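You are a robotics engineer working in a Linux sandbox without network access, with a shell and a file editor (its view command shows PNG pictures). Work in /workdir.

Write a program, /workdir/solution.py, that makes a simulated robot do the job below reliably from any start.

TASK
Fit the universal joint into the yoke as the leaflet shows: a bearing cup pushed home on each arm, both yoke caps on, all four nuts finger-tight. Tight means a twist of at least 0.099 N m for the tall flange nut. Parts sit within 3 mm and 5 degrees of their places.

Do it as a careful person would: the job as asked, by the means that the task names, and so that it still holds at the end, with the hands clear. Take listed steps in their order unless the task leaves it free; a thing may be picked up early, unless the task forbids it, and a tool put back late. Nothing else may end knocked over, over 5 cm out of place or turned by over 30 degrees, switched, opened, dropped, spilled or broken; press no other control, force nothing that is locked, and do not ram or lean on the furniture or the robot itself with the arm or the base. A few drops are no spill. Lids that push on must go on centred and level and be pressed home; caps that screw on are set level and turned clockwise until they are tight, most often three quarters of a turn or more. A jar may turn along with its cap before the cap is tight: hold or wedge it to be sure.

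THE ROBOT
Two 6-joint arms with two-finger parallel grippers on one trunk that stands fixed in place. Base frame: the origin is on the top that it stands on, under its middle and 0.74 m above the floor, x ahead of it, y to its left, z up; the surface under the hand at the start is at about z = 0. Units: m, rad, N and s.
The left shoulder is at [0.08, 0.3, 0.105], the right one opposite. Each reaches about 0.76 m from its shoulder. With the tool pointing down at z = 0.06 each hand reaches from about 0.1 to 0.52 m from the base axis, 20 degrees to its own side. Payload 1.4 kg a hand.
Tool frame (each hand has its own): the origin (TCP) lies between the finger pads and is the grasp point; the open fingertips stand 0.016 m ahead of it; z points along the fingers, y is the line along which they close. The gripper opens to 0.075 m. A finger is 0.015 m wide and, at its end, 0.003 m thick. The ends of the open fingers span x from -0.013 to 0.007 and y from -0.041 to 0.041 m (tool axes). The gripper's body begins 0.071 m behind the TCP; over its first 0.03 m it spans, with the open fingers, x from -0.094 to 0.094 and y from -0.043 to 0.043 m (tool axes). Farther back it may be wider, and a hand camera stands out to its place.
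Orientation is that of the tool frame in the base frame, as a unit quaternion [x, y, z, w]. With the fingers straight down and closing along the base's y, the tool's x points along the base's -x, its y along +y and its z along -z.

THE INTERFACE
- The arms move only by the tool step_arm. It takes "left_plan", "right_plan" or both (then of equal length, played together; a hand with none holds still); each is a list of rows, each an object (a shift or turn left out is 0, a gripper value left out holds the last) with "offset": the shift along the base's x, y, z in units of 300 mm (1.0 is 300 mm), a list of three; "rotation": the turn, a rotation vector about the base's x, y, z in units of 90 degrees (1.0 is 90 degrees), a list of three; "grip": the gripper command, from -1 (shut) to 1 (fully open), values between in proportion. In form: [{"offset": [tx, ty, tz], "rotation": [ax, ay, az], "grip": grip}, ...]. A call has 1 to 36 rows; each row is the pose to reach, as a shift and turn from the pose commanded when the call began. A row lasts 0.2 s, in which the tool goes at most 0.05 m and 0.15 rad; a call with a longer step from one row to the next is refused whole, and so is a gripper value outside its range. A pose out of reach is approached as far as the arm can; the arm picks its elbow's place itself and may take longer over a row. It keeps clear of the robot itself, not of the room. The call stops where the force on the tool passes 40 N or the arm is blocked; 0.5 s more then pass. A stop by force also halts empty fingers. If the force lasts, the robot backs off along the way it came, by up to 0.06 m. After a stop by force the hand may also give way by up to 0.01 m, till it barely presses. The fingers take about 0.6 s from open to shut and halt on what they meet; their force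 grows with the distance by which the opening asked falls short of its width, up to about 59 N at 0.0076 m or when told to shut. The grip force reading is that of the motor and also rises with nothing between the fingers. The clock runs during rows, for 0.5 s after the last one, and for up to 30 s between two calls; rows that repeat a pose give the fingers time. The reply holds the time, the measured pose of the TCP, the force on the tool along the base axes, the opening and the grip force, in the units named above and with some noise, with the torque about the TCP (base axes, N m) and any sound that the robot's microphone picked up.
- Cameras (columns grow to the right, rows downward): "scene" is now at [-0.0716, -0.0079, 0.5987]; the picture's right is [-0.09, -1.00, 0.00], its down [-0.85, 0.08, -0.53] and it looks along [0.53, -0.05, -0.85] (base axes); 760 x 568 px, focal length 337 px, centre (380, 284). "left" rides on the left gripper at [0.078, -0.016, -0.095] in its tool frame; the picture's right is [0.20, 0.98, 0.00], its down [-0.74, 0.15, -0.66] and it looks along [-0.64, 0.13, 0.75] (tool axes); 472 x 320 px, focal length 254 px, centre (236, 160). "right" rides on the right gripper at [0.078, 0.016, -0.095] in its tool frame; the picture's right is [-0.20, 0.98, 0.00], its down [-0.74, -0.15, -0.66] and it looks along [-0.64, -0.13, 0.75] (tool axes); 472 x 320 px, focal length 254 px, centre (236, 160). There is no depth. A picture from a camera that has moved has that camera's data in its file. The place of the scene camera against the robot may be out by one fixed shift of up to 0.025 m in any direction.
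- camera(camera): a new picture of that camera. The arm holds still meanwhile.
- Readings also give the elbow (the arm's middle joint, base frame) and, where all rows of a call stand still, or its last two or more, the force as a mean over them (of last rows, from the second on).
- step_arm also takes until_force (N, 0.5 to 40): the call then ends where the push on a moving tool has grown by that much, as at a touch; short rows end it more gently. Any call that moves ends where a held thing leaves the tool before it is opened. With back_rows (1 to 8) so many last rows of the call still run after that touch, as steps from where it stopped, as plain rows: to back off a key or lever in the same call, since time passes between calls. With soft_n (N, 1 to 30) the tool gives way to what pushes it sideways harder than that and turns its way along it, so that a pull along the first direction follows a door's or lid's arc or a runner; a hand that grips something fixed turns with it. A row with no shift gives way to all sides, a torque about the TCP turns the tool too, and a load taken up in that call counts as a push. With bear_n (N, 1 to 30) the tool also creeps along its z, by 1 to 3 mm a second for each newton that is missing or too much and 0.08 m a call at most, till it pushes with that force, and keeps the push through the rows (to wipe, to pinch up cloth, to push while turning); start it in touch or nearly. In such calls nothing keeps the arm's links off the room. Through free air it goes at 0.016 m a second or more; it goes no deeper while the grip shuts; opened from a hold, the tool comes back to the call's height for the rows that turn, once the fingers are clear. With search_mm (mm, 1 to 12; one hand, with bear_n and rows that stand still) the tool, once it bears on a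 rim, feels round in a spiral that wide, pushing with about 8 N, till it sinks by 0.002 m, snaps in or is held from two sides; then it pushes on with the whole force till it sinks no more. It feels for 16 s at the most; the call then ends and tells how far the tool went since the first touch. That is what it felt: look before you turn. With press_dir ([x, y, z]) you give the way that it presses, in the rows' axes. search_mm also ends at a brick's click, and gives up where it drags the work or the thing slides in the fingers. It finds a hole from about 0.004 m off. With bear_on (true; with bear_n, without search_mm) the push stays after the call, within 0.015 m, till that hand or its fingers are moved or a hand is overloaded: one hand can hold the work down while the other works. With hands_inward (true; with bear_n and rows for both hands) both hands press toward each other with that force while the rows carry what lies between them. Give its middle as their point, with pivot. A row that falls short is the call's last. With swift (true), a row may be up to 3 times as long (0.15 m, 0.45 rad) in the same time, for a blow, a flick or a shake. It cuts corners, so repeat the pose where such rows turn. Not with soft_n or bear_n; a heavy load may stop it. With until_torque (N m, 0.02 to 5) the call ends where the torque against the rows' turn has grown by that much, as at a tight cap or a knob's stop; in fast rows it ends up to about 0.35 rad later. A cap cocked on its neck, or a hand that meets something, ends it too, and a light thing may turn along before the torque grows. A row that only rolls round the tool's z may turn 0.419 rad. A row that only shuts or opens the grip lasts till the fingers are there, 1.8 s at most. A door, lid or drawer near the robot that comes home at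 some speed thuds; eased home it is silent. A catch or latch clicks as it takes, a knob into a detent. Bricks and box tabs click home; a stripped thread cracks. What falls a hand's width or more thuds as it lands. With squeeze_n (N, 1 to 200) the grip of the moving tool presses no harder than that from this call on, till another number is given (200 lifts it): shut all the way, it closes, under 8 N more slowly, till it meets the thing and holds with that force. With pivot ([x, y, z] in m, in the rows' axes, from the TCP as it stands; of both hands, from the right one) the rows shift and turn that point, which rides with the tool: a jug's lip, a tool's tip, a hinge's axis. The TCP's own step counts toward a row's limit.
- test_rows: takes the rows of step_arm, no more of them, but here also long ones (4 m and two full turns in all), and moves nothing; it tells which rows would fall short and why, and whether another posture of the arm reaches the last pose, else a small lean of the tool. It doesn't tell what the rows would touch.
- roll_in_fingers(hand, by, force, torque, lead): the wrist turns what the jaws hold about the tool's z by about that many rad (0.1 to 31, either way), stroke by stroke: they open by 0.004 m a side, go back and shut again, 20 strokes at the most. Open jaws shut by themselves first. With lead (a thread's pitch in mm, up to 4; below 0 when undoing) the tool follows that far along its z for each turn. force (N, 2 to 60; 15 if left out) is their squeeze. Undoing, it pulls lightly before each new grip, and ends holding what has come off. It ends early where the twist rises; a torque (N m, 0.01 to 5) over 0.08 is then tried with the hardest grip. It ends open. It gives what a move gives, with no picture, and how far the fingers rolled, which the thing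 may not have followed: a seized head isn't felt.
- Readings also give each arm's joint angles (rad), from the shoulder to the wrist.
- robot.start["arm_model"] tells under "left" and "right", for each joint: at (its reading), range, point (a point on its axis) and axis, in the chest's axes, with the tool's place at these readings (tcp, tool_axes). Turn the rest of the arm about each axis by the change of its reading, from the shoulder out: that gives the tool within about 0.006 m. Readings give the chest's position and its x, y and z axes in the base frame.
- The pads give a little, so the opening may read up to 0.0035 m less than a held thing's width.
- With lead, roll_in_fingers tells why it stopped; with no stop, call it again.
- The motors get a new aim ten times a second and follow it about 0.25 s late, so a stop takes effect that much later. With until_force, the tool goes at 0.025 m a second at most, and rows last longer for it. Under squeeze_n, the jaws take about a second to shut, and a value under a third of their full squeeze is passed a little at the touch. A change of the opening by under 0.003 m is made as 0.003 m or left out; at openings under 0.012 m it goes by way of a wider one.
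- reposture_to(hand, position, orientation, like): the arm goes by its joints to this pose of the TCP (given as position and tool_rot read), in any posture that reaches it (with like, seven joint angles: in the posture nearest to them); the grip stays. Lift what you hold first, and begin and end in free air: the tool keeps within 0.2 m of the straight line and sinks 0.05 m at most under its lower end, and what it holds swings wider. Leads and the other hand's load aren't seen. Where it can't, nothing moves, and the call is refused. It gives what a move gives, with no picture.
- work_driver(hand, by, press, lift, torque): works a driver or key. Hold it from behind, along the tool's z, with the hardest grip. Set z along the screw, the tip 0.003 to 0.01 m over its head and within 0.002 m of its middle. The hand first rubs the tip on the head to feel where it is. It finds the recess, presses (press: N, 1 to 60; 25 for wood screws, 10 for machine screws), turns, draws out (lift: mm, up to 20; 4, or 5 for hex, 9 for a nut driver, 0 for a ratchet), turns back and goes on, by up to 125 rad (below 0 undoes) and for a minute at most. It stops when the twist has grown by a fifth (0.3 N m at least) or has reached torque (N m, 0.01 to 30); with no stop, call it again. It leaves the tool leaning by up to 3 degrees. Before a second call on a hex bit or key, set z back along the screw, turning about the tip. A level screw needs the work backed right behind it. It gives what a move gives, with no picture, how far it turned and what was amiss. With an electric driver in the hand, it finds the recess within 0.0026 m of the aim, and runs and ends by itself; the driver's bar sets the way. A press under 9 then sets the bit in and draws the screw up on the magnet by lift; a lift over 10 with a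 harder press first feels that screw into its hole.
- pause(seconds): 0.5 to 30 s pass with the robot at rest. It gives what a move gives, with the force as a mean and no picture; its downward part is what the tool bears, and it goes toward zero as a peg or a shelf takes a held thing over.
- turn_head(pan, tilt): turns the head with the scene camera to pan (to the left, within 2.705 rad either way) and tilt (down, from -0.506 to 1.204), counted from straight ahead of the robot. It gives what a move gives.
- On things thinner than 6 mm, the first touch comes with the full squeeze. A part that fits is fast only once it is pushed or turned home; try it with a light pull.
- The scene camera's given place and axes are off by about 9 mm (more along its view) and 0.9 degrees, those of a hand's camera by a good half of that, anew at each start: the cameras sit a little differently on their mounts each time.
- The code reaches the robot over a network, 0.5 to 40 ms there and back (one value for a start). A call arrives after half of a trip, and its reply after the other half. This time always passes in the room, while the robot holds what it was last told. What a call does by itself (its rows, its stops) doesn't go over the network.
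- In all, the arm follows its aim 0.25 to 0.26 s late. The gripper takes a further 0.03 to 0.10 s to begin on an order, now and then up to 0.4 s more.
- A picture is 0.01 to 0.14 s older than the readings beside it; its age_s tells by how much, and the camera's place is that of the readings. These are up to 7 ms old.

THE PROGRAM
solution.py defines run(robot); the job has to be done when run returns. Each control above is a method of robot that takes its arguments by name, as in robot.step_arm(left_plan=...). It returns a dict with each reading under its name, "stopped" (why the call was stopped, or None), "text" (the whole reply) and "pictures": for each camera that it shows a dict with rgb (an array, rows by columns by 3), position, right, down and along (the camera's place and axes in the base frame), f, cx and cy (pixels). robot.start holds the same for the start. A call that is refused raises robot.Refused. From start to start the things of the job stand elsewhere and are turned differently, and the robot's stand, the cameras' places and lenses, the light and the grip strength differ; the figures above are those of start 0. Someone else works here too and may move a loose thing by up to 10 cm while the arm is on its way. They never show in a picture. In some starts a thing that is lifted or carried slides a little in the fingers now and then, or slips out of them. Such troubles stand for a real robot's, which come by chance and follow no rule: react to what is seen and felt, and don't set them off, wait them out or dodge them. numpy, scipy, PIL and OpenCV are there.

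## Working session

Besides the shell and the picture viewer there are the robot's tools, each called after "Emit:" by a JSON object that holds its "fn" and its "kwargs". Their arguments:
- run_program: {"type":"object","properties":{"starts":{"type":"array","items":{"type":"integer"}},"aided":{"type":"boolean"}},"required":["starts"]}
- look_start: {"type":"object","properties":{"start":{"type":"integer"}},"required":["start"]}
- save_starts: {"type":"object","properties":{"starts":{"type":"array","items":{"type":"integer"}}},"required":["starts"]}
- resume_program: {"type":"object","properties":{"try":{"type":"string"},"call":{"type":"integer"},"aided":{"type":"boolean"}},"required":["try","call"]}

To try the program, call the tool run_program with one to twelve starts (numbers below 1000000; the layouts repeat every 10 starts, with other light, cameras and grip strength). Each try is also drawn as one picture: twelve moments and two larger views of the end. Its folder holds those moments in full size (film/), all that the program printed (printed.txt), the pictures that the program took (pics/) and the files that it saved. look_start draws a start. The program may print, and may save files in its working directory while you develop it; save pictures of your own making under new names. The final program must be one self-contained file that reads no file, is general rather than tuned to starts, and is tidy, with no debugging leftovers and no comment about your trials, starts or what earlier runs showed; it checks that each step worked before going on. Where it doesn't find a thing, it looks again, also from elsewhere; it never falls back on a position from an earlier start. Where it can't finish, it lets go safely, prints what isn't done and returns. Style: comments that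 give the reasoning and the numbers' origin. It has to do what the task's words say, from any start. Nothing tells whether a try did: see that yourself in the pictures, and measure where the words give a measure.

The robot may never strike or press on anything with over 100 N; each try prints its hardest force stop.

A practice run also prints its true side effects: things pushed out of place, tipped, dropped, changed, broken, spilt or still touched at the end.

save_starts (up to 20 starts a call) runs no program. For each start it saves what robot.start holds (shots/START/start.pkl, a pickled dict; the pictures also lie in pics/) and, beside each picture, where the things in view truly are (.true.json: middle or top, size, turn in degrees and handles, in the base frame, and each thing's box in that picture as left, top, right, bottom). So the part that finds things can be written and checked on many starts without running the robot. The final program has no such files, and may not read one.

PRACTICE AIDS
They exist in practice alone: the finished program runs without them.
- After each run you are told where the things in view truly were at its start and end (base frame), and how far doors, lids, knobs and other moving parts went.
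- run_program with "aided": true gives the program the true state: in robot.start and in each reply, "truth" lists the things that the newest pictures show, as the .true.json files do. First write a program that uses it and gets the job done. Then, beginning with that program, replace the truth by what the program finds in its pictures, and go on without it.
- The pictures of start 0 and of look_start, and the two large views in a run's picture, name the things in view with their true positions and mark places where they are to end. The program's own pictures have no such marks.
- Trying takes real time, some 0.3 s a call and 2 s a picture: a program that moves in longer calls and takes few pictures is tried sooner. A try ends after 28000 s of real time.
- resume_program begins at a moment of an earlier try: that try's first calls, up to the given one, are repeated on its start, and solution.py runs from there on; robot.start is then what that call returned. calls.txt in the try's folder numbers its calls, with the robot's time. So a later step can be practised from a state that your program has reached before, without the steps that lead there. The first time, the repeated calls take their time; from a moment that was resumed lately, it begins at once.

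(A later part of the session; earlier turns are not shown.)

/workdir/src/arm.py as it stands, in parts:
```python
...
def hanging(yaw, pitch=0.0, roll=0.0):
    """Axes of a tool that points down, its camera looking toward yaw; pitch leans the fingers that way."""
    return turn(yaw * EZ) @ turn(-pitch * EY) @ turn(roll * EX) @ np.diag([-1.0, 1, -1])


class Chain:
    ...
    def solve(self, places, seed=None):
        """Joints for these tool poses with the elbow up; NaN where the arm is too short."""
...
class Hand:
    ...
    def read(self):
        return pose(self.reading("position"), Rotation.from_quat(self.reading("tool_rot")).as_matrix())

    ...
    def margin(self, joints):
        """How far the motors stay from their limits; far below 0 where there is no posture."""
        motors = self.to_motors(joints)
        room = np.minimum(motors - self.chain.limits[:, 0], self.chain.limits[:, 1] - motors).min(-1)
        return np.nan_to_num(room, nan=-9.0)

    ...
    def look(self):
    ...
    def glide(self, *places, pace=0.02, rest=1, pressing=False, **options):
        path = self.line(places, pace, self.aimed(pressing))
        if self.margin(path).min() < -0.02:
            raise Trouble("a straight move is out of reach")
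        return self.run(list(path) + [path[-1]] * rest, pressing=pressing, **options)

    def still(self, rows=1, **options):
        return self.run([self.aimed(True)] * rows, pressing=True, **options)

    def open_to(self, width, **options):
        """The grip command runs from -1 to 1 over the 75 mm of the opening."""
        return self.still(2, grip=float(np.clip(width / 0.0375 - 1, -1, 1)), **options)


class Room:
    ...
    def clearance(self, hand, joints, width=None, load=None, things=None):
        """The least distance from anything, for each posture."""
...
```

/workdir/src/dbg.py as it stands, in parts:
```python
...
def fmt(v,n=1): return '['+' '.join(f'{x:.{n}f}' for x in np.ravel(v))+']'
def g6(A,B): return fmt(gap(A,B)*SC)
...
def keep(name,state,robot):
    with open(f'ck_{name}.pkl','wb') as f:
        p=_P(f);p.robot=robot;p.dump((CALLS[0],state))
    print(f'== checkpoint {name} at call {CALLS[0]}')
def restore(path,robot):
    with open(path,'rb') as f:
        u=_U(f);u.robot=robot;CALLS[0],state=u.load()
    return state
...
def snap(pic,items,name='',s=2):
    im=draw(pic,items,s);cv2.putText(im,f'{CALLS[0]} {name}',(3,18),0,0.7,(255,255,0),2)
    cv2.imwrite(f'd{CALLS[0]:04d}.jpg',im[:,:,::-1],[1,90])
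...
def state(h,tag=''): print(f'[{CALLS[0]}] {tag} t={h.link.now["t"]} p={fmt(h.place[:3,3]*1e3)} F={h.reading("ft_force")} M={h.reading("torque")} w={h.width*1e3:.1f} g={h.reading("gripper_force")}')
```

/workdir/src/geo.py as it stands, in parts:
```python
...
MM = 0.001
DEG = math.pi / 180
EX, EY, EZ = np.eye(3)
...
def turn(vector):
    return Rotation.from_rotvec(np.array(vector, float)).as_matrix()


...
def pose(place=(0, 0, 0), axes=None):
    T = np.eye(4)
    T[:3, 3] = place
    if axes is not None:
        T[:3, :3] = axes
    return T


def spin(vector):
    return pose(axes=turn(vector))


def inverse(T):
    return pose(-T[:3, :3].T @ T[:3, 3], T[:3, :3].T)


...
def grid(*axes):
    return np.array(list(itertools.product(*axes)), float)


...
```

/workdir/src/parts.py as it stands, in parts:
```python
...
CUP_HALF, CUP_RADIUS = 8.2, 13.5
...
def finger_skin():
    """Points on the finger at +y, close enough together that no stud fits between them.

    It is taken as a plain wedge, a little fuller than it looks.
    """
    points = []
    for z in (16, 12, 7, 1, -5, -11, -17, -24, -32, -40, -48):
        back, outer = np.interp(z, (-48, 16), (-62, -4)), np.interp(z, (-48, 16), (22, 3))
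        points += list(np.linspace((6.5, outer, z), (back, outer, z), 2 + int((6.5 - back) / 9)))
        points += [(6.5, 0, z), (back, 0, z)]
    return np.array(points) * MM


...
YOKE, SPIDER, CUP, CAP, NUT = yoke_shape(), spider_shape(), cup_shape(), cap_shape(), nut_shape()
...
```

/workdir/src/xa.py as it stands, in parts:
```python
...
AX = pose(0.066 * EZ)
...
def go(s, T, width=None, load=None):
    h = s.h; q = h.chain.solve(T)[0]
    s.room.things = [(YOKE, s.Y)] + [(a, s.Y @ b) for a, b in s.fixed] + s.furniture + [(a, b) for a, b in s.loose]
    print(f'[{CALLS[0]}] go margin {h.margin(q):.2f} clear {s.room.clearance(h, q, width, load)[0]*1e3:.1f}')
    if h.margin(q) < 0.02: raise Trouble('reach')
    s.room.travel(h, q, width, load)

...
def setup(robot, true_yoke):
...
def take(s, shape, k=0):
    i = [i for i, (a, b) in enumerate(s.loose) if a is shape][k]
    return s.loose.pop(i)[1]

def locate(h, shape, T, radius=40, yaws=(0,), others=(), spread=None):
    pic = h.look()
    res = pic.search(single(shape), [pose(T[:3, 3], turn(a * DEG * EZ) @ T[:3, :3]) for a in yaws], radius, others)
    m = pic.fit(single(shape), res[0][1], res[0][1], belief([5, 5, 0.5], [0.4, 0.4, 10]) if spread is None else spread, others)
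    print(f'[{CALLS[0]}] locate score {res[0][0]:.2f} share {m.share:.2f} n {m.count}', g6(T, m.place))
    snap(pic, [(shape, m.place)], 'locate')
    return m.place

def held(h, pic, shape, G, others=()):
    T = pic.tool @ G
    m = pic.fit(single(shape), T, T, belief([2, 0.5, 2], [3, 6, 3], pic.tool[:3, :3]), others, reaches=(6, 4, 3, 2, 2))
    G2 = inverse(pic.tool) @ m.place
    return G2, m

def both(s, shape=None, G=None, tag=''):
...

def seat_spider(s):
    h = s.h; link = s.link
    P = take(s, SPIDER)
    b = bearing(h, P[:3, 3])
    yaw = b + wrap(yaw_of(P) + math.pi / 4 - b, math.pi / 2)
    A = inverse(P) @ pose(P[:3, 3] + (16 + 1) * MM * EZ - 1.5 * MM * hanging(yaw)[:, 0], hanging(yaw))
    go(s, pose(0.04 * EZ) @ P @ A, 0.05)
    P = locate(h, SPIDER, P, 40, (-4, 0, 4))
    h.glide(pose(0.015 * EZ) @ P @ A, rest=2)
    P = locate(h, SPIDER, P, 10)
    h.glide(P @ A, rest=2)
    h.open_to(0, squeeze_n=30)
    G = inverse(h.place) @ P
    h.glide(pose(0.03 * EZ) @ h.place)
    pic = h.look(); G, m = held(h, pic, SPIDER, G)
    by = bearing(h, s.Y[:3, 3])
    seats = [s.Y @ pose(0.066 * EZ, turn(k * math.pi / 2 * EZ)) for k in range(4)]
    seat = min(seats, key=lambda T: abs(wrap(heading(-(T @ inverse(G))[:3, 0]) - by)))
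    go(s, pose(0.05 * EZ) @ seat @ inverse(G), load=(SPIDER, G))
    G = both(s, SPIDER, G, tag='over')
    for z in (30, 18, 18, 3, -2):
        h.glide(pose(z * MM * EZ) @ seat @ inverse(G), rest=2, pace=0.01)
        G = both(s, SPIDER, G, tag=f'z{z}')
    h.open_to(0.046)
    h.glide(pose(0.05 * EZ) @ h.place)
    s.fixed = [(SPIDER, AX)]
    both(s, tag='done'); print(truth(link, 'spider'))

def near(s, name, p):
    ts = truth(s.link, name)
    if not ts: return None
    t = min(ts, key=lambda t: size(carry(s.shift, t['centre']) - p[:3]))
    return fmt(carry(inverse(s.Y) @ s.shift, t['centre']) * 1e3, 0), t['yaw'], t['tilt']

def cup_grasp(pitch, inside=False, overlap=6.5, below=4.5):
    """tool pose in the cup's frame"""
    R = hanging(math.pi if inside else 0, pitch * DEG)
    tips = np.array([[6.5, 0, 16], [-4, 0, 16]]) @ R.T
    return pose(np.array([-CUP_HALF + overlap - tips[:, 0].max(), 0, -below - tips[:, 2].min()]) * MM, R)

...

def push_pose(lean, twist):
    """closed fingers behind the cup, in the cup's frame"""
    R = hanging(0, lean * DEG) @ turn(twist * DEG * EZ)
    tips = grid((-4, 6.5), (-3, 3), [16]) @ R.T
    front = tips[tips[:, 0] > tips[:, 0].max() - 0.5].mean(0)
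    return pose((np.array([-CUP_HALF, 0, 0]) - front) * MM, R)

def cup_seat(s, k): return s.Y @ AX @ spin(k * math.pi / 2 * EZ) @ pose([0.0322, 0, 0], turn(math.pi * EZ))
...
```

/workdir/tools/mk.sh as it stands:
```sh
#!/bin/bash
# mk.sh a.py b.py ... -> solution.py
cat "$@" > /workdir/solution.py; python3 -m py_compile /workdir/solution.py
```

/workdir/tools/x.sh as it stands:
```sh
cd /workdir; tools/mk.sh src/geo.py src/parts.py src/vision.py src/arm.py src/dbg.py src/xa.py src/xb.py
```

```bash
cd /workdir
python3 - <<'EOF'
s=open('src/parts.py').read()
s=s.replace("back, outer = np.interp(z, (-48, 16), (-62, -4)), np.interp(z, (-48, 16), (22, 3))","back, outer = np.interp(z, (-48, 12.5, 16), (-62, -7, -7)), np.interp(z, (-48, 16), (22, 2.6))")
s=s.replace("(6.5, outer, z), (back, outer, z), 2 + int((6.5 - back) / 9)","(7, outer, z), (back, outer, z), 2 + int((7 - back) / 7)").replace("[(6.5, 0, z), (back, 0, z)]","[(7, 0, z), (back, 0, z)]")
open('src/parts.py','w').write(s)
s=open('src/xa.py').read()
a=s.index("def seat_spider");b=s.index("def near(")
s=s[:a]+'''def corner_grasp(yaw, pitch, corner):
    """the pad's front corner at this place (mm) in the part's frame"""
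    R = hanging(yaw, pitch * DEG)
    return pose((np.array(corner) - R @ [7, 0, 15.8]) * MM, R)

def best(s, Ts, width, load=None):
    h = s.h; s.room.things = [(YOKE, s.Y)] + s.furniture + [(a, b) for a, b in s.loose]
    Ts = np.array(Ts); q = h.chain.solve(Ts.reshape(-1, 4, 4))
    v = np.minimum(h.margin(q) / 0.3, s.room.clearance(h, q, width, load) / 0.005).reshape(len(Ts), -1).min(1)
    print('best', fmt(v, 2)); return int(v.argmax())

def reach(s, shape, P, A, width, heights=(40, 15, 0, 0), yaws=(0,)):
    h = s.h
    go(s, pose(heights[0] * MM * EZ) @ P @ A, width)
    P = locate(h, shape, P, 40, yaws)
    for z in heights[1:]:
        h.glide(pose(z * MM * EZ) @ P @ A, rest=2, pace=0.012)
        P = locate(h, shape, P, 8)
        print('  miss', g6(P @ A, h.place))
    return P

def seat_spider(s):
    h = s.h; link = s.link
    P = take(s, SPIDER)
    As = [spin((k + 0.5) * math.pi / 2 * EZ) @ corner_grasp(0, 40, (-1, 0, 3)) for k in range(4)]
    A = As[best(s, [P @ A for A in As], 0.05)]
    P = reach(s, SPIDER, P, A, 0.05, yaws=(-4, 0, 4))
    h.open_to(0, squeeze_n=35); state(h, 'closed')
    G = inverse(h.place) @ P
    h.glide(pose(0.03 * EZ) @ h.place); state(h, 'lifted')
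    pic = h.look(); G2, m = held(h, pic, SPIDER, G); print(m.share, g6(G, G2)); G = G2
    seats = [s.Y @ pose(0.066 * EZ, turn(k * math.pi / 2 * EZ)) for k in range(4)]
    seat = seats[best(s, [[T @ inverse(G), pose(0.04 * EZ) @ T @ inverse(G)] for T in seats], 0.04)]
    go(s, pose(0.04 * EZ) @ seat @ inverse(G), load=(SPIDER, G))
    G = both(s, SPIDER, G, tag='over')
    for z in (18, 14, 14, 3, -2):
        h.glide(pose(z * MM * EZ) @ seat @ inverse(G), rest=2, pace=0.01)
        G = both(s, SPIDER, G, tag=f'z{z}'); print('  miss', g6(seat, h.place @ G), near(s, 'spider', seat[:3, 3]))
    h.open_to(0.042)
    h.glide(pose(0.035 * EZ) @ h.place)
    s.fixed = [(SPIDER, AX)]
    both(s, tag='done'); print(near(s, 'spider', seat[:3, 3]))

'''+s[b:]
a=s.index("def cup_grasp");b=s.index("def push_pose")
s=s[:a]+'''def grab(s, shape, C, A, width, force=35, **k):
    h = s.h
    C = reach(s, shape, C, A, width, **k)
    h.open_to(0, squeeze_n=force); state(h, 'closed')
    G = inverse(h.place) @ C
    h.glide(pose(0.03 * EZ) @ h.place); state(h, 'lifted')
    pic = h.look(); G, m = held(h, pic, shape, G); snap(pic, [(shape, pic.tool @ G)], 'held'); print(m.share, g6(inverse(A), G))
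    return G

'''+s[b:]
s=s.replace("grid((-4, 6.5), (-3, 3), [16])","grid((-7, 7), (-2.5, 2.5), [15.8])")
open('src/xa.py','w').write(s)
EOF
cat > src/xb.py <<'EOF'
def run(robot):
    s = setup(robot, [0.274, -0.145]); h = s.h; link = s.link
    seat_spider(s)
    keep('spider', s, robot)
    A = corner_grasp(0, 40, (-CUP_HALF + 1, 0, -4))
    G = grab(s, CUP, take(s, CUP), A, 0.042)
    seat = cup_seat(s, 0)
    out = lambda d, up=0.4: seat @ pose([-d * MM, 0, up * MM]) @ inverse(G)
    go(s, out(35), load=(CUP, G))
    G = both(s, CUP, G, tag=f'front')
    for d in (24, 20, 20):
        h.glide(out(d), rest=2, pace=0.01)
        G = both(s, CUP, G, tag=f'd{d}')
        print('   miss', g6(np.eye(4), inverse(seat) @ h.place @ G), near(s, 'cup', seat[:3, 3]))
    s.G, s.seat = G, seat
    keep('front', s, robot)
    for d in (13, 10, 7, 4):
        h.glide(out(d), rest=2, pace=0.003, pressing=d < 13); state(h)
        G2 = both(s, CUP, G, tag=f'd{d}')
        print('   miss', g6(np.eye(4), inverse(seat) @ h.place @ G2), near(s, 'cup', seat[:3, 3]), near(s, 'spider', seat[:3, 3]))
    s.G = G2
    keep('on', s, robot)
    h.glide(out(8), pressing=True)
    h.open_to(0.033)
    h.glide(seat @ pose([-0.02, 0, 0.01]) @ inverse(seat) @ h.place)
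    both(s); print(near(s, 'cup', seat[:3, 3]), near(s, 'spider', seat[:3, 3]))
    keep('free', s, robot)
    Bs = [push_pose(25, 90), push_pose(25, -90)]
    B = Bs[best(s, [seat @ B for B in Bs], 0)]
    s.fixed.append((CUP, inverse(s.Y) @ seat @ pose([-0.01, 0, 0])))
    go(s, seat @ pose([-0.025, 0, 0]) @ B, 0)
    s.fixed.pop()
    both(s)
    for d in (16, 10, 5, 0, -4, -8, -12, -16, -20):
        h.glide(seat @ pose([-d * MM, 0, 0]) @ B, pace=0.004, pressing=d < 16); state(h)
        both(s, tag=f'p{d}'); print('   at', fmt((inverse(seat) @ h.place @ inverse(B))[:3, 3] * 1e3), near(s, 'cup', seat[:3, 3]), near(s, 'spider', seat[:3, 3]))
    h.glide(seat @ pose([-0.025, 0, 0]) @ B, pressing=True)
    both(s); print(near(s, 'cup', seat[:3, 3]), near(s, 'spider', seat[:3, 3]))
    keep('pushed', s, robot)
EOF
cat >> src/dbg.py <<'EOF'
_out=open('log.txt','w') if __name__!='__main__' else None
def print(*a,**k):
    import builtins
    builtins.print(*a,**k,file=_out,flush=True)
EOF
bash tools/x.sh
```

```text
(no output)
```

Emit:
{"fn": "run_program", "kwargs": {"starts": [9], "aided": true}}

```text
start 9: the program ran to its end; ended at 88 s after 91 calls; force stops 0; side effects: none; picture: runs/015_start9/film.png
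truly, at the start (base frame, m): new joint spider middle [0.357, -0.038, 0.012], turned 80.0 degrees; bearing cup middle [0.305, -0.289, 0.022], turned -86.0 degrees; bearing cup middle [0.309, -0.345, 0.022], turned -86.0 degrees; bearing cup middle [0.314, -0.401, 0.022], turned -86.0 degrees; yoke cap middle [0.409, 0.051, 0.01], turned 40.0 degrees; yoke cap middle [0.182, 0.176, 0.01], turned 135.0 degrees; tall flange nut middle [0.199, -0.201, 0.007], turned -51.0 degrees; tall flange nut middle [0.132, -0.164, 0.007], turned 67.0 degrees; tall flange nut middle [0.352, -0.221, 0.007], turned -88.0 degrees; joint parts board middle [0.28, -0.376, 0.008], turned -86.0 degrees; universal joint leaflet middle [0.589, -0.161, 0.133], turned -83.0 degrees; scrap tray middle [0.275, -0.61, 0.015], turned -90.0 degrees
truly, at the end (base frame, m): new joint spider middle [0.275, -0.144, 0.066], turned -1.0 degrees; bearing cup middle [0.275, -0.177, 0.066], turned 0.0 degrees; bearing cup middle [0.309, -0.345, 0.022], turned -86.0 degrees; bearing cup middle [0.314, -0.401, 0.022], turned -86.0 degrees; bearing cup middle [0.318, -0.457, 0.022], turned -86.0 degrees; yoke cap middle [0.409, 0.051, 0.01], turned 40.0 degrees; yoke cap middle [0.182, 0.176, 0.01], turned 135.0 degrees; tall flange nut middle [0.199, -0.201, 0.007], turned -51.0 degrees; tall flange nut middle [0.132, -0.164, 0.007], turned 67.0 degrees; tall flange nut middle [0.352, -0.221, 0.007], turned -88.0 degrees; joint parts board middle [0.28, -0.376, 0.008], turned -86.0 degrees; universal joint leaflet middle [0.589, -0.161, 0.133], turned -83.0 degrees; scrap tray middle [0.275, -0.61, 0.015], turned -90.0 degrees
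```

```bash
cd /workdir && sed -n '/^errors/,$p' runs/015_start9/log.txt | grep -v " yoke 0\.[789]" | cut -c1-200
```

```text
errors [0.0 -0.6 -0.1 -3.2 0.6 0.6 0.0 0.7 0.5 1.9 -0.2 -0.0] Y [289.7 -146.1 0.0 -0.1 -0.0 -90.2]
best [1.01 -200.00 0.39 -3.47]
[12] go margin 0.16 clear 29.7
[14] locate score 0.24 share 0.82 n 229 [-1.0 0.6 0.1 0.1 0.1 0.1]
[16] locate score 0.20 share 0.78 n 238 [-1.0 1.2 0.2 -0.1 0.1 0.4]
  miss [1.1 -1.5 14.7 -0.0 -0.4 -0.1]
[18] locate score 0.15 share 0.74 n 219 [0.3 -0.2 -0.0 0.0 -0.0 -0.2]
  miss [0.3 0.7 0.4 0.2 0.3 -0.1]
[20] locate score 0.15 share 0.76 n 213 [-0.5 0.3 0.2 -0.0 0.1 0.1]
  miss [0.0 1.1 -1.3 0.3 0.1 -0.1]
[21] closed t=27.1 p=[373.9 -41.0 30.9] F=[5.6, 1.8, 1.4] M=[-0.02, 0.01, 0.01] w=33.3 g=30.5
[22] lifted t=28.3 p=[375.3 -41.9 57.1] F=[2.7, 0.9, -4.2] M=[0.05, 0.05, 0.0] w=33.3 g=30.8
0.7882736156351792 [0.1 -0.4 -0.5 -0.0 -0.3 -0.2]
best [0.43 0.97 -0.47 -3.20]
[23] go margin 0.77 clear 11.4
  miss [-2.2 -1.5 17.1 -0.4 0.4 -0.1] ('[1 -1 83]', 0.0, 1)
  miss [0.5 -0.0 14.0 -0.0 0.2 -0.1] ('[0 2 80]', 0.0, 0)
  miss [-0.4 -0.3 13.3 0.1 0.1 -0.0] ('[0 1 79]', 0.0, 0)
  miss [0.3 0.1 3.9 0.1 -0.1 0.1] ('[-1 2 70]', 0.0, 0)
  miss [0.2 0.1 0.0 -0.3 0.4 0.1] ('[0 2 66]', 0.0, 0)
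('[0 2 66]', 0.0, 0)
== checkpoint spider at call 38
[38] go margin 0.53 clear 34.8
[40] locate score 0.21 share 0.63 n 86 [-6.5 -2.2 -0.2 -0.0 0.1 2.2]
[42] locate score 0.21 share 0.88 n 82 [5.4 0.5 -1.3 0.0 -0.0 -2.1]
  miss [-5.8 -0.0 16.7 -0.0 0.4 1.6]
[44] locate score 0.25 share 0.89 n 79 [0.5 0.9 0.0 0.0 -0.2 0.6]
  miss [0.1 -0.0 -0.7 -0.0 -0.1 -0.1]
[46] locate score 0.25 share 0.91 n 79 [0.4 -0.3 0.0 0.0 -0.1 0.2]
  miss [-0.4 0.1 -0.9 -0.0 0.0 -0.4]
[47] closed t=53.2 p=[309.0 -292.2 32.8] F=[0.4, 0.6, 0.5] M=[-0.01, -0.01, 0.0] w=26.0 g=29.6
[48] lifted t=54.4 p=[308.2 -291.6 61.8] F=[-0.6, -0.2, -3.1] M=[-0.02, -0.05, 0.01] w=26.0 g=30.0
0.9230769230769231 [0.8 -0.0 -1.6 0.3 -0.8 0.4]
[49] go margin 0.39 clear 18.0
   miss [-23.4 0.1 -0.1 0.3 -1.8 -0.3] ('[57 1 66]', 1.0, 90)
   miss [-18.3 1.8 0.9 0.3 0.1 0.7] ('[52 -1 67]', 2.0, 88)
   miss [-18.1 -0.6 1.8 -0.1 0.3 -1.0] ('[52 2 68]', 1.0, 88)
== checkpoint front at call 57
[58]  t=64.5 p=[290.2 -203.1 79.4] F=[-0.5, 0.1, 1.2] M=[0.02, -0.02, 0.02] w=26.0 g=29.7
   miss [-15.0 -0.5 0.5 -0.2 -0.1 -0.9] ('[49 1 67]', 2.0, 88) ('[0 2 66]', 0.0, 0)
[60]  t=65.9 p=[290.2 -200.4 78.4] F=[0.8, -1.2, -0.4] M=[0.01, 0.02, -0.02] w=26.0 g=30.3
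   miss [-11.2 -0.1 0.0 -0.3 0.4 0.3] ('[45 1 66]', 2.0, 88) ('[0 2 66]', 0.0, 0)
[62]  t=67.3 p=[290.4 -198.5 78.4] F=[-0.5, -1.8, 0.5] M=[0.05, 0.0, 0.0] w=26.0 g=29.9
   miss [-9.4 -0.3 0.0 -0.2 0.4 0.0] ('[43 1 66]', 2.0, 88) ('[-1 2 66]', -1.0, 0)
[64]  t=68.8 p=[290.2 -196.9 78.8] F=[-0.8, -5.1, 3.8] M=[0.07, -0.17, 0.0] w=26.0 g=30.5
   miss [-8.1 -0.3 -0.0 -0.1 0.7 -0.1] ('[42 1 66]', 2.0, 88) ('[-1 2 66]', -1.0, 0)
== checkpoint on at call 65
[69]  yoke 0.61 n 341 [-0.2 -1.6 0.2 0.1 -0.1 0.2] 
('[43 1 66]', 1.0, 93) ('[-1 2 66]', -1.0, 0)
== checkpoint free at call 69
best [1.19 -2.94]
[69] go margin 0.43 clear 14.8
[72]  t=76.5 p=[289.0 -211.7 78.7] F=[1.4, -1.5, 0.3] M=[0.03, 0.02, 0.02] w=0.0 g=0.0
   at [-17.5 0.1 -0.9] ('[43 1 66]', 1.0, 93) ('[-1 2 66]', -1.0, 0)
[74]  t=77.7 p=[289.1 -205.9 78.8] F=[1.8, -0.8, -1.2] M=[0.02, 0.06, 0.05] w=0.0 g=0.1
   at [-10.2 0.6 -1.0] ('[42 1 66]', 0.0, 90) ('[-1 2 66]', -1.0, 0)
[76]  t=79.0 p=[289.1 -201.0 78.4] F=[1.3, 0.3, -0.3] M=[0.05, 0.01, 0.02] w=0.0 g=0.1
   at [-5.8 0.4 -0.9] ('[37 1 66]', 0.0, 90) ('[-1 2 66]', -1.0, 0)
[78]  t=80.2 p=[289.2 -196.2 78.1] F=[3.5, -1.3, 0.1] M=[0.04, 0.03, 0.04] w=0.0 g=0.0
   at [-0.9 0.6 -1.2] ('[32 1 66]', 0.0, 90) ('[-1 2 66]', -1.0, 0)
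[80]  t=81.4 p=[288.6 -194.7 77.2] F=[-1.7, -3.4, 0.5] M=[0.06, 0.01, 0.02] w=0.0 g=0.1
   at [-0.1 0.9 -2.8] ('[32 1 66]', -1.0, 90) ('[-1 2 66]', -1.0, 0)
[82]  t=82.7 p=[288.6 -194.5 76.5] F=[-1.2, -5.5, 0.9] M=[0.03, -0.01, 0.05] w=0.0 g=0.1
   at [0.1 1.0 -3.5] ('[32 1 66]', -1.0, 90) ('[-1 2 66]', -1.0, 0)
[84]  t=83.9 p=[288.2 -194.2 75.4] F=[-2.0, -6.7, 1.1] M=[0.07, -0.06, 0.0] w=0.0 g=0.1
   at [0.2 1.3 -4.9] ('[32 1 66]', -1.0, 90) ('[-1 2 66]', -1.0, 0)
[86]  t=85.1 p=[288.0 -193.5 75.0] F=[-0.9, -9.0, 0.6] M=[0.02, -0.06, -0.02] w=0.0 g=0.1
   at [0.3 1.5 -5.8] ('[32 1 66]', -1.0, 90) ('[-1 2 66]', -1.0, 0)
[88]  t=86.4 p=[287.7 -193.1 73.4] F=[1.3, -9.7, 5.3] M=[0.06, -0.01, -0.05] w=0.0 g=0.1
   at [0.5 1.9 -7.6] ('[32 1 66]', -1.0, 90) ('[-1 2 66]', -1.0, 0)
('[32 1 66]', 0.0, 90) ('[-1 1 66]', -1.0, 0)
== checkpoint pushed at call 91
```

```bash
cd /workdir && cat > src/xb.py <<'EOF'
def run(robot):
    s = restore('/workdir/runs/015_start9/ck_pushed.pkl', robot); h = s.h; link = s.link
    s.shift = pose([s.Y[0, 3] - 0.275, s.Y[1, 3] + 0.145, 0])
    seat = cup_seat(s, 0); B = push_pose(25, 90)
    both(s)
    h.glide(seat @ pose([-0.004, 0, 0.002]) @ B, pace=0.005)
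    for f in (10, 16, 24):
        h.still(6, bear_n=f, press_dir=list(seat[:3, 0])); state(h)
        both(s, tag=f'f{f}'); print('   at', fmt((inverse(seat) @ h.place @ inverse(B))[:3, 3] * 1e3), near(s, 'cup', seat[:3, 3]), near(s, 'spider', seat[:3, 3]))
    for _ in range(3):
        h.glide(seat @ pose([-0.025, 0, 0]) @ B); state(h)
    s.fixed.append((CUP, inverse(s.Y) @ seat))
    both(s); print(near(s, 'cup', seat[:3, 3]), near(s, 'spider', seat[:3, 3]))
    A = corner_grasp(0, 25, (-CUP_HALF + 2, 0, -4))
    G = grab(s, CUP, take(s, CUP), A, 0.042, force=50)
    seat = cup_seat(s, 3)
    out = lambda d, up=0.2: seat @ pose([-d * MM, 0, up * MM]) @ inverse(G)
    go(s, out(35), load=(CUP, G))
    G = both(s, CUP, G, tag=f'front')
    for d in (24, 19, 19):
        h.glide(out(d), rest=2, pace=0.01)
        G = both(s, CUP, G, tag=f'd{d}')
        print('   miss', g6(np.eye(4), inverse(seat) @ h.place @ G), near(s, 'cup', seat[:3, 3]))
    s.G, s.seat = G, seat
    keep('front', s, robot)
    for d in (11, 6, 2, -1, -4, -8, -14, -4, 2, 6, 12):
        h.glide(out(d), rest=2, pace=0.003, pressing=d != 11); state(h)
        G2 = both(s, CUP, G, tag=f'd{d}')
        print('   miss', d, g6(np.eye(4), inverse(seat) @ h.place @ G2), near(s, 'cup', seat[:3, 3]), near(s, 'spider', seat[:3, 3]))
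    keep('on', s, robot)
EOF
bash tools/x.sh
```

```text
(no output)
```

Emit:
{"fn": "resume_program", "kwargs": {"try": "runs/015_start9", "call": 91, "aided": true}}

```text
start 9: the program ran to its end; ended at 135 s after 53 calls; force stops 0; side effects: uj cup1 is still touched; picture: runs/016_start9/film.png
truly, at the start (base frame, m): new joint spider middle [0.357, -0.038, 0.012], turned 80.0 degrees; bearing cup middle [0.305, -0.289, 0.022], turned -86.0 degrees; bearing cup middle [0.309, -0.345, 0.022], turned -86.0 degrees; bearing cup middle [0.314, -0.401, 0.022], turned -86.0 degrees; yoke cap middle [0.409, 0.051, 0.01], turned 40.0 degrees; yoke cap middle [0.182, 0.176, 0.01], turned 135.0 degrees; tall flange nut middle [0.199, -0.201, 0.007], turned -51.0 degrees; tall flange nut middle [0.132, -0.164, 0.007], turned 67.0 degrees; tall flange nut middle [0.352, -0.221, 0.007], turned -88.0 degrees; joint parts board middle [0.28, -0.376, 0.008], turned -86.0 degrees; universal joint leaflet middle [0.589, -0.161, 0.133], turned -83.0 degrees; scrap tray middle [0.275, -0.61, 0.015], turned -90.0 degrees
truly, at the end (base frame, m): new joint spider middle [0.275, -0.144, 0.066], turned 0.0 degrees; bearing cup middle [0.229, -0.144, 0.068], turned -89.0 degrees; bearing cup middle [0.314, -0.401, 0.022], turned -86.0 degrees; yoke cap middle [0.409, 0.051, 0.01], turned 40.0 degrees; yoke cap middle [0.182, 0.176, 0.01], turned 135.0 degrees; tall flange nut middle [0.199, -0.201, 0.007], turned -51.0 degrees; tall flange nut middle [0.155, -0.44, 0.007], turned 170.0 degrees; tall flange nut middle [0.132, -0.164, 0.007], turned 67.0 degrees; joint parts board middle [0.28, -0.376, 0.008], turned -86.0 degrees; universal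 joint leaflet middle [0.589, -0.161, 0.133], turned -83.0 degrees
```

```bash
cd /workdir && cat runs/016*/log.txt | grep -v " yoke 0\.[789]" | cut -c1-250
```

```text
[94]  t=91.4 p=[288.2 -191.8 78.7] F=[-3.2, -9.3, 2.2] M=[0.05, -0.06, 0.01] w=0.0 g=0.0
   at [1.1 1.4 -1.9] ('[31 0 66]', 0.0, 90) ('[-2 -0 66]', 0.0, 0)
[96]  t=93.3 p=[287.5 -191.5 75.3] F=[-1.0, -14.9, 7.5] M=[-0.03, -0.15, -0.02] w=0.0 g=0.1
   at [1.4 2.2 -6.1] ('[31 0 66]', 0.0, 90) ('[-2 -0 66]', 0.0, 0)
[98]  t=95.1 p=[286.6 -189.2 72.6] F=[3.7, -20.8, 13.2] M=[-0.04, -0.07, -0.03] w=0.0 g=0.1
   at [1.6 2.9 -9.9] ('[31 0 66]', 0.0, 90) ('[-2 -0 66]', 0.0, 0)
[100]  t=96.4 p=[288.5 -197.3 78.1] F=[-0.4, -6.8, 0.6] M=[-0.24, 0.05, 0.07] w=0.0 g=0.0
[101]  t=97.7 p=[295.0 -204.7 89.7] F=[-4.2, 0.5, -1.4] M=[-0.08, -0.01, -0.06] w=0.0 g=0.0
[102]  t=98.6 p=[289.5 -218.0 79.7] F=[0.9, -0.1, -1.0] M=[0.03, -0.02, -0.08] w=0.0 g=0.1
[103]  yoke 0.43 n 576 [1.1 -0.4 -2.9 -1.0 -0.8 -0.3] 
('[31 0 66]', 0.0, 90) ('[-1 -0 66]', 0.0, 0)
[103] go margin 0.79 clear 34.8
[105] locate score 0.21 share 0.79 n 86 [-5.5 -6.2 -0.6 -0.0 0.0 2.0]
[107] locate score 0.19 share 0.72 n 86 [-1.5 0.4 -0.1 -0.0 0.1 -1.6]
  miss [2.2 -2.7 15.9 -0.6 0.0 1.4]
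[109] locate score 0.21 share 0.69 n 86 [3.0 1.3 -0.8 0.0 -0.0 2.6]
  miss [-2.9 -0.8 0.5 -0.0 -0.1 -2.1]
[111] locate score 0.24 share 0.76 n 84 [1.9 0.1 -0.4 -0.0 0.3 -3.3]
  miss [-2.0 -0.7 0.0 0.2 -0.3 2.7]
[112] closed t=107.2 p=[314.3 -351.2 33.4] F=[-1.3, 0.1, 0.0] M=[-0.02, 0.0, 0.0] w=26.0 g=50.7
[113] lifted t=108.4 p=[314.4 -351.9 63.2] F=[-0.1, 0.2, -3.1] M=[0.01, -0.02, 0.01] w=26.0 g=50.8
0.8833333333333333 [-2.1 -0.5 1.9 1.0 -1.7 1.8]
[114] go margin 0.57 clear 18.2
[116] front yoke 0.56 n 247 [1.1 -1.8 -0.3 -0.0 0.5 1.3] held 0.92 n 59 [0.2 0.1 -0.3 -0.1 -0.5 -0.3]
   miss [-26.1 2.9 1.6 1.3 -0.3 1.7] ('[-3 -60 69]', -88.0, 87)
   miss [-18.8 1.5 0.1 0.5 -0.1 0.6] ('[-2 -53 68]', -89.0, 87)
   miss [-17.9 0.4 0.3 0.1 0.2 0.2] ('[-1 -52 68]', -89.0, 86)
== checkpoint front at call 122
[123]  t=120.9 p=[236.1 -146.4 79.2] F=[-3.2, -1.2, -1.4] M=[-0.02, 0.05, -0.03] w=26.0 g=50.8
   miss 11 [-13.2 -0.8 -1.0 -0.3 0.1 0.2] ('[0 -47 67]', -90.0, 86) ('[-1 -0 66]', 0.0, 0)
[125]  t=122.3 p=[240.6 -145.4 79.0] F=[-3.0, -1.0, -1.3] M=[0.0, 0.04, -0.06] w=26.0 g=50.5
   miss 6 [-8.1 0.3 -1.4 -0.3 0.1 -0.3] ('[-1 -43 66]', -90.0, 86) ('[-1 -0 66]', 1.0, 0)
[127]  t=123.8 p=[245.2 -145.3 79.2] F=[-1.9, 0.5, -2.9] M=[-0.06, 0.05, -0.05] w=25.9 g=51.1
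   miss 2 [-3.6 0.3 -1.3 -0.2 -0.2 -0.3] ('[-1 -38 66]', -90.0, 86) ('[-1 -0 66]', 1.0, 0)
[129]  t=125.0 p=[247.0 -145.4 78.9] F=[-3.4, -1.4, -3.3] M=[-0.02, 0.01, -0.04] w=25.9 g=51.0
   miss -1 [-1.7 0.4 -1.6 -0.3 0.4 -0.2] ('[-1 -36 66]', -90.0, 86) ('[-1 -0 66]', 1.0, 0)
[131]  t=126.2 p=[248.4 -145.3 78.9] F=[-2.8, -0.6, -2.7] M=[0.01, 0.0, -0.04] w=25.9 g=51.3
   miss -4 [-1.2 0.5 -1.3 -0.3 0.3 -0.0] ('[-1 -35 66]', -90.0, 86) ('[-1 -0 66]', 1.0, 0)
[133]  t=127.7 p=[249.6 -145.1 79.1] F=[-5.3, -0.6, -1.5] M=[0.05, -0.06, -0.03] w=25.9 g=51.0
   miss -8 [-0.0 0.7 -1.4 -0.2 1.1 0.2] ('[-1 -34 66]', -89.0, 85) ('[-1 -0 66]', 0.0, 0)
[135]  t=129.1 p=[250.4 -145.0 78.8] F=[-3.6, 3.3, 4.2] M=[0.0, -0.06, -0.02] w=25.9 g=51.2
   miss -14 [0.6 0.6 -1.8 0.2 1.6 0.4] ('[-1 -34 66]', -89.0, 85) ('[-1 -0 66]', 0.0, 0)
[137]  t=130.9 p=[249.2 -144.6 78.9] F=[2.2, 1.6, 0.1] M=[0.01, 0.1, 0.03] w=25.9 g=51.1
   miss -4 [1.3 0.5 -1.7 0.3 -0.2 0.1] ('[-1 -33 66]', -89.0, 87) ('[-1 -0 66]', 0.0, 0)
[139]  t=132.5 p=[246.9 -144.9 79.7] F=[1.4, 0.4, -2.8] M=[0.03, -0.02, 0.04] w=25.9 g=51.2
   miss 2 [-2.1 0.6 -0.5 -0.1 -1.6 0.3] ('[-1 -37 67]', -89.0, 88) ('[-1 -0 66]', 0.0, 1)
[141]  t=133.9 p=[242.4 -144.6 79.8] F=[1.2, -0.7, -1.8] M=[0.04, -0.02, 0.05] w=25.9 g=51.1
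   miss 6 [-6.6 1.0 -0.5 -0.1 -1.5 0.4] ('[-1 -41 67]', -89.0, 88) ('[-1 -0 66]', 0.0, 1)
[143]  t=135.4 p=[237.4 -145.2 79.9] F=[2.6, 1.8, 0.6] M=[0.05, -0.03, 0.02] w=25.9 g=51.3
   miss 12 [-11.5 0.8 0.0 -0.0 -1.4 0.6] ('[-1 -46 68]', -89.0, 88) ('[-1 -0 66]', 0.0, 0)
== checkpoint on at call 144
```

```bash
cd /workdir && tail -3 runs/016_start9/calls.txt; cat > src/xb.py <<'EOF'
def run(robot):
    s = restore('/workdir/runs/016_start9/ck_on.pkl', robot); h = s.h; link = s.link
    seat, G = s.seat, s.G
    out = lambda d, up=0.2: seat @ pose([-d * MM, 0, up * MM]) @ inverse(G)
    def rep(tag):
        state(h); G2 = both(s, CUP, G, tag=tag)
        print('   miss', tag, g6(np.eye(4), inverse(seat) @ h.place @ G2), near(s, 'cup', seat[:3, 3]), near(s, 'spider', seat[:3, 3]))
    h.glide(out(0), pace=0.004); rep('in')
    for f in (8, 14, 20, 28):
        h.still(8, bear_n=f, press_dir=list(seat[:3, 0])); rep(f'f{f}')
        print(link.now['text'].split('\n')[-3:])
    for k in range(7):
        h.glide(seat @ pose([-0.007, 0, 0]) @ inverse(seat) @ h.place, pace=0.003); rep('pull')
        if (inverse(seat) @ h.place @ G)[0, 3] < -0.005: break
    keep('on', s, robot)
EOF
bash tools/x.sh
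```

```text
142 134.0 s camera
143 135.4 s step_arm
144 135.4 s camera
```

Emit:
{"fn": "resume_program", "kwargs": {"try": "runs/016_start9", "call": 144, "aided": true}}

```text
start 9: the program ran to its end; ended at 156 s after 24 calls; force stops 0; side effects: uj cup1 is still touched; picture: runs/017_start9/film.png
truly, at the start (base frame, m): new joint spider middle [0.357, -0.038, 0.012], turned 80.0 degrees; bearing cup middle [0.305, -0.289, 0.022], turned -86.0 degrees; bearing cup middle [0.309, -0.345, 0.022], turned -86.0 degrees; bearing cup middle [0.314, -0.401, 0.022], turned -86.0 degrees; yoke cap middle [0.409, 0.051, 0.01], turned 40.0 degrees; yoke cap middle [0.182, 0.176, 0.01], turned 135.0 degrees; tall flange nut middle [0.199, -0.201, 0.007], turned -51.0 degrees; tall flange nut middle [0.132, -0.164, 0.007], turned 67.0 degrees; tall flange nut middle [0.352, -0.221, 0.007], turned -88.0 degrees; joint parts board middle [0.28, -0.376, 0.008], turned -86.0 degrees; universal joint leaflet middle [0.589, -0.161, 0.133], turned -83.0 degrees; scrap tray middle [0.275, -0.61, 0.015], turned -90.0 degrees
truly, at the end (base frame, m): new joint spider middle [0.275, -0.145, 0.067], turned 1.0 degrees; bearing cup middle [0.243, -0.146, 0.064], turned -88.0 degrees; bearing cup middle [0.314, -0.401, 0.022], turned -86.0 degrees; bearing cup middle [0.318, -0.457, 0.022], turned -86.0 degrees; yoke cap middle [0.409, 0.051, 0.01], turned 40.0 degrees; yoke cap middle [0.182, 0.176, 0.01], turned 135.0 degrees; tall flange nut middle [0.199, -0.201, 0.007], turned -51.0 degrees; tall flange nut middle [0.132, -0.164, 0.007], turned 67.0 degrees; tall flange nut middle [0.352, -0.221, 0.007], turned -88.0 degrees; joint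 parts board middle [0.28, -0.376, 0.008], turned -86.0 degrees; universal joint leaflet middle [0.589, -0.161, 0.133], turned -83.0 degrees
```

```bash
cd /workdir && cat runs/017*/log.txt | grep -v " yoke 0\.[6789]" | cut -c1-250
```

```text
[145]  t=136.7 p=[244.3 -146.1 79.4] F=[-2.8, -2.0, -3.1] M=[0.0, 0.08, 0.0] w=25.9 g=50.6
   miss in [-5.9 0.4 -1.4 -0.1 -0.3 0.5] ('[-1 -40 67]', -89.0, 87) ('[-1 -0 66]', 0.0, 0)
[147]  t=139.0 p=[252.0 -145.3 78.6] F=[-9.1, -0.7, 0.3] M=[0.04, -0.2, -0.09] w=25.9 g=50.8
   miss f8 [1.7 0.3 -1.8 0.4 0.8 0.9] ('[-1 -33 66]', -88.0, 86) ('[-1 1 66]', 0.0, 0)
['taken']
[149]  t=141.2 p=[254.1 -145.9 78.0] F=[-12.4, 1.7, 5.7] M=[0.07, -0.21, -0.11] w=25.9 g=50.6
   miss f14 [1.2 0.4 -1.5 1.0 3.1 1.7] ('[0 -32 66]', -88.0, 88) ('[-1 1 66]', 0.0, 0)
['taken']
[151]  t=143.4 p=[255.8 -145.5 77.7] F=[-18.8, 2.9, 7.2] M=[0.14, -0.14, -0.17] w=25.8 g=51.2
   miss f20 [1.5 0.3 -2.0 1.7 2.9 1.9] ('[0 -32 66]', -88.0, 89) ('[0 1 66]', 0.0, 0)
['taken']
[153]  t=145.7 p=[259.3 -145.9 77.5] F=[-27.5, 4.7, 1.0] M=[0.12, -0.17, -0.25] w=25.9 g=50.5
   miss f28 [1.6 0.6 -5.5 2.5 13.5 1.0] ('[-1 -31 66]', -89.0, 88) ('[0 2 66]', -2.0, 0)
['taken']
[155]  t=147.1 p=[256.7 -145.7 77.1] F=[-13.5, 5.5, 5.7] M=[0.24, 0.31, -0.19] w=25.9 g=51.2
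   miss pull [2.3 0.7 -2.6 2.7 3.2 1.6] ('[-1 -31 66]', -89.0, 89) ('[0 1 66]', -2.0, 0)
[157]  t=148.5 p=[256.2 -145.8 76.6] F=[-11.0, 5.6, 5.9] M=[0.27, 0.42, -0.16] w=25.9 g=51.3
   miss pull [2.3 0.7 -3.0 2.4 1.6 2.0] ('[-1 -32 65]', -88.0, 91) ('[0 1 66]', -1.0, 1)
[159]  t=149.9 p=[256.3 -146.0 76.5] F=[-12.2, 5.8, 5.8] M=[0.21, 0.37, -0.1] w=25.9 g=50.9
   miss pull [2.2 0.6 -3.2 2.3 0.2 2.1] ('[-1 -32 65]', -88.0, 92) ('[0 1 66]', -1.0, 2)
[161]  t=151.4 p=[255.7 -146.2 75.9] F=[-9.6, 4.9, 5.5] M=[0.23, 0.39, -0.01] w=25.9 g=50.9
   miss pull [2.0 0.3 -3.4 2.2 -1.3 2.2] ('[0 -32 65]', -88.0, 94) ('[0 1 67]', -1.0, 3)
[163]  t=152.8 p=[255.0 -146.6 75.7] F=[-7.1, 4.9, 3.9] M=[0.24, 0.4, 0.02] w=25.9 g=50.8
   miss pull [1.8 -0.0 -3.5 1.8 -2.6 2.7] ('[0 -32 64]', -88.0, 95) ('[0 1 67]', 0.0, 4)
[165]  t=154.2 p=[254.9 -146.9 75.4] F=[-6.7, 4.4, 3.6] M=[0.22, 0.33, 0.05] w=25.9 g=51.0
   miss pull [1.6 -0.5 -3.9 1.5 -4.0 2.8] ('[0 -32 64]', -87.0, 97) ('[0 1 67]', 0.0, 6)
[167]  t=155.6 p=[254.1 -147.3 75.3] F=[-5.8, 3.1, 1.1] M=[0.2, 0.28, 0.04] w=25.9 g=51.2
   miss pull [1.3 -0.9 -3.7 1.1 -5.4 2.8] ('[1 -32 64]', -88.0, 98) ('[0 -0 67]', 1.0, 6)
== checkpoint on at call 168
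```

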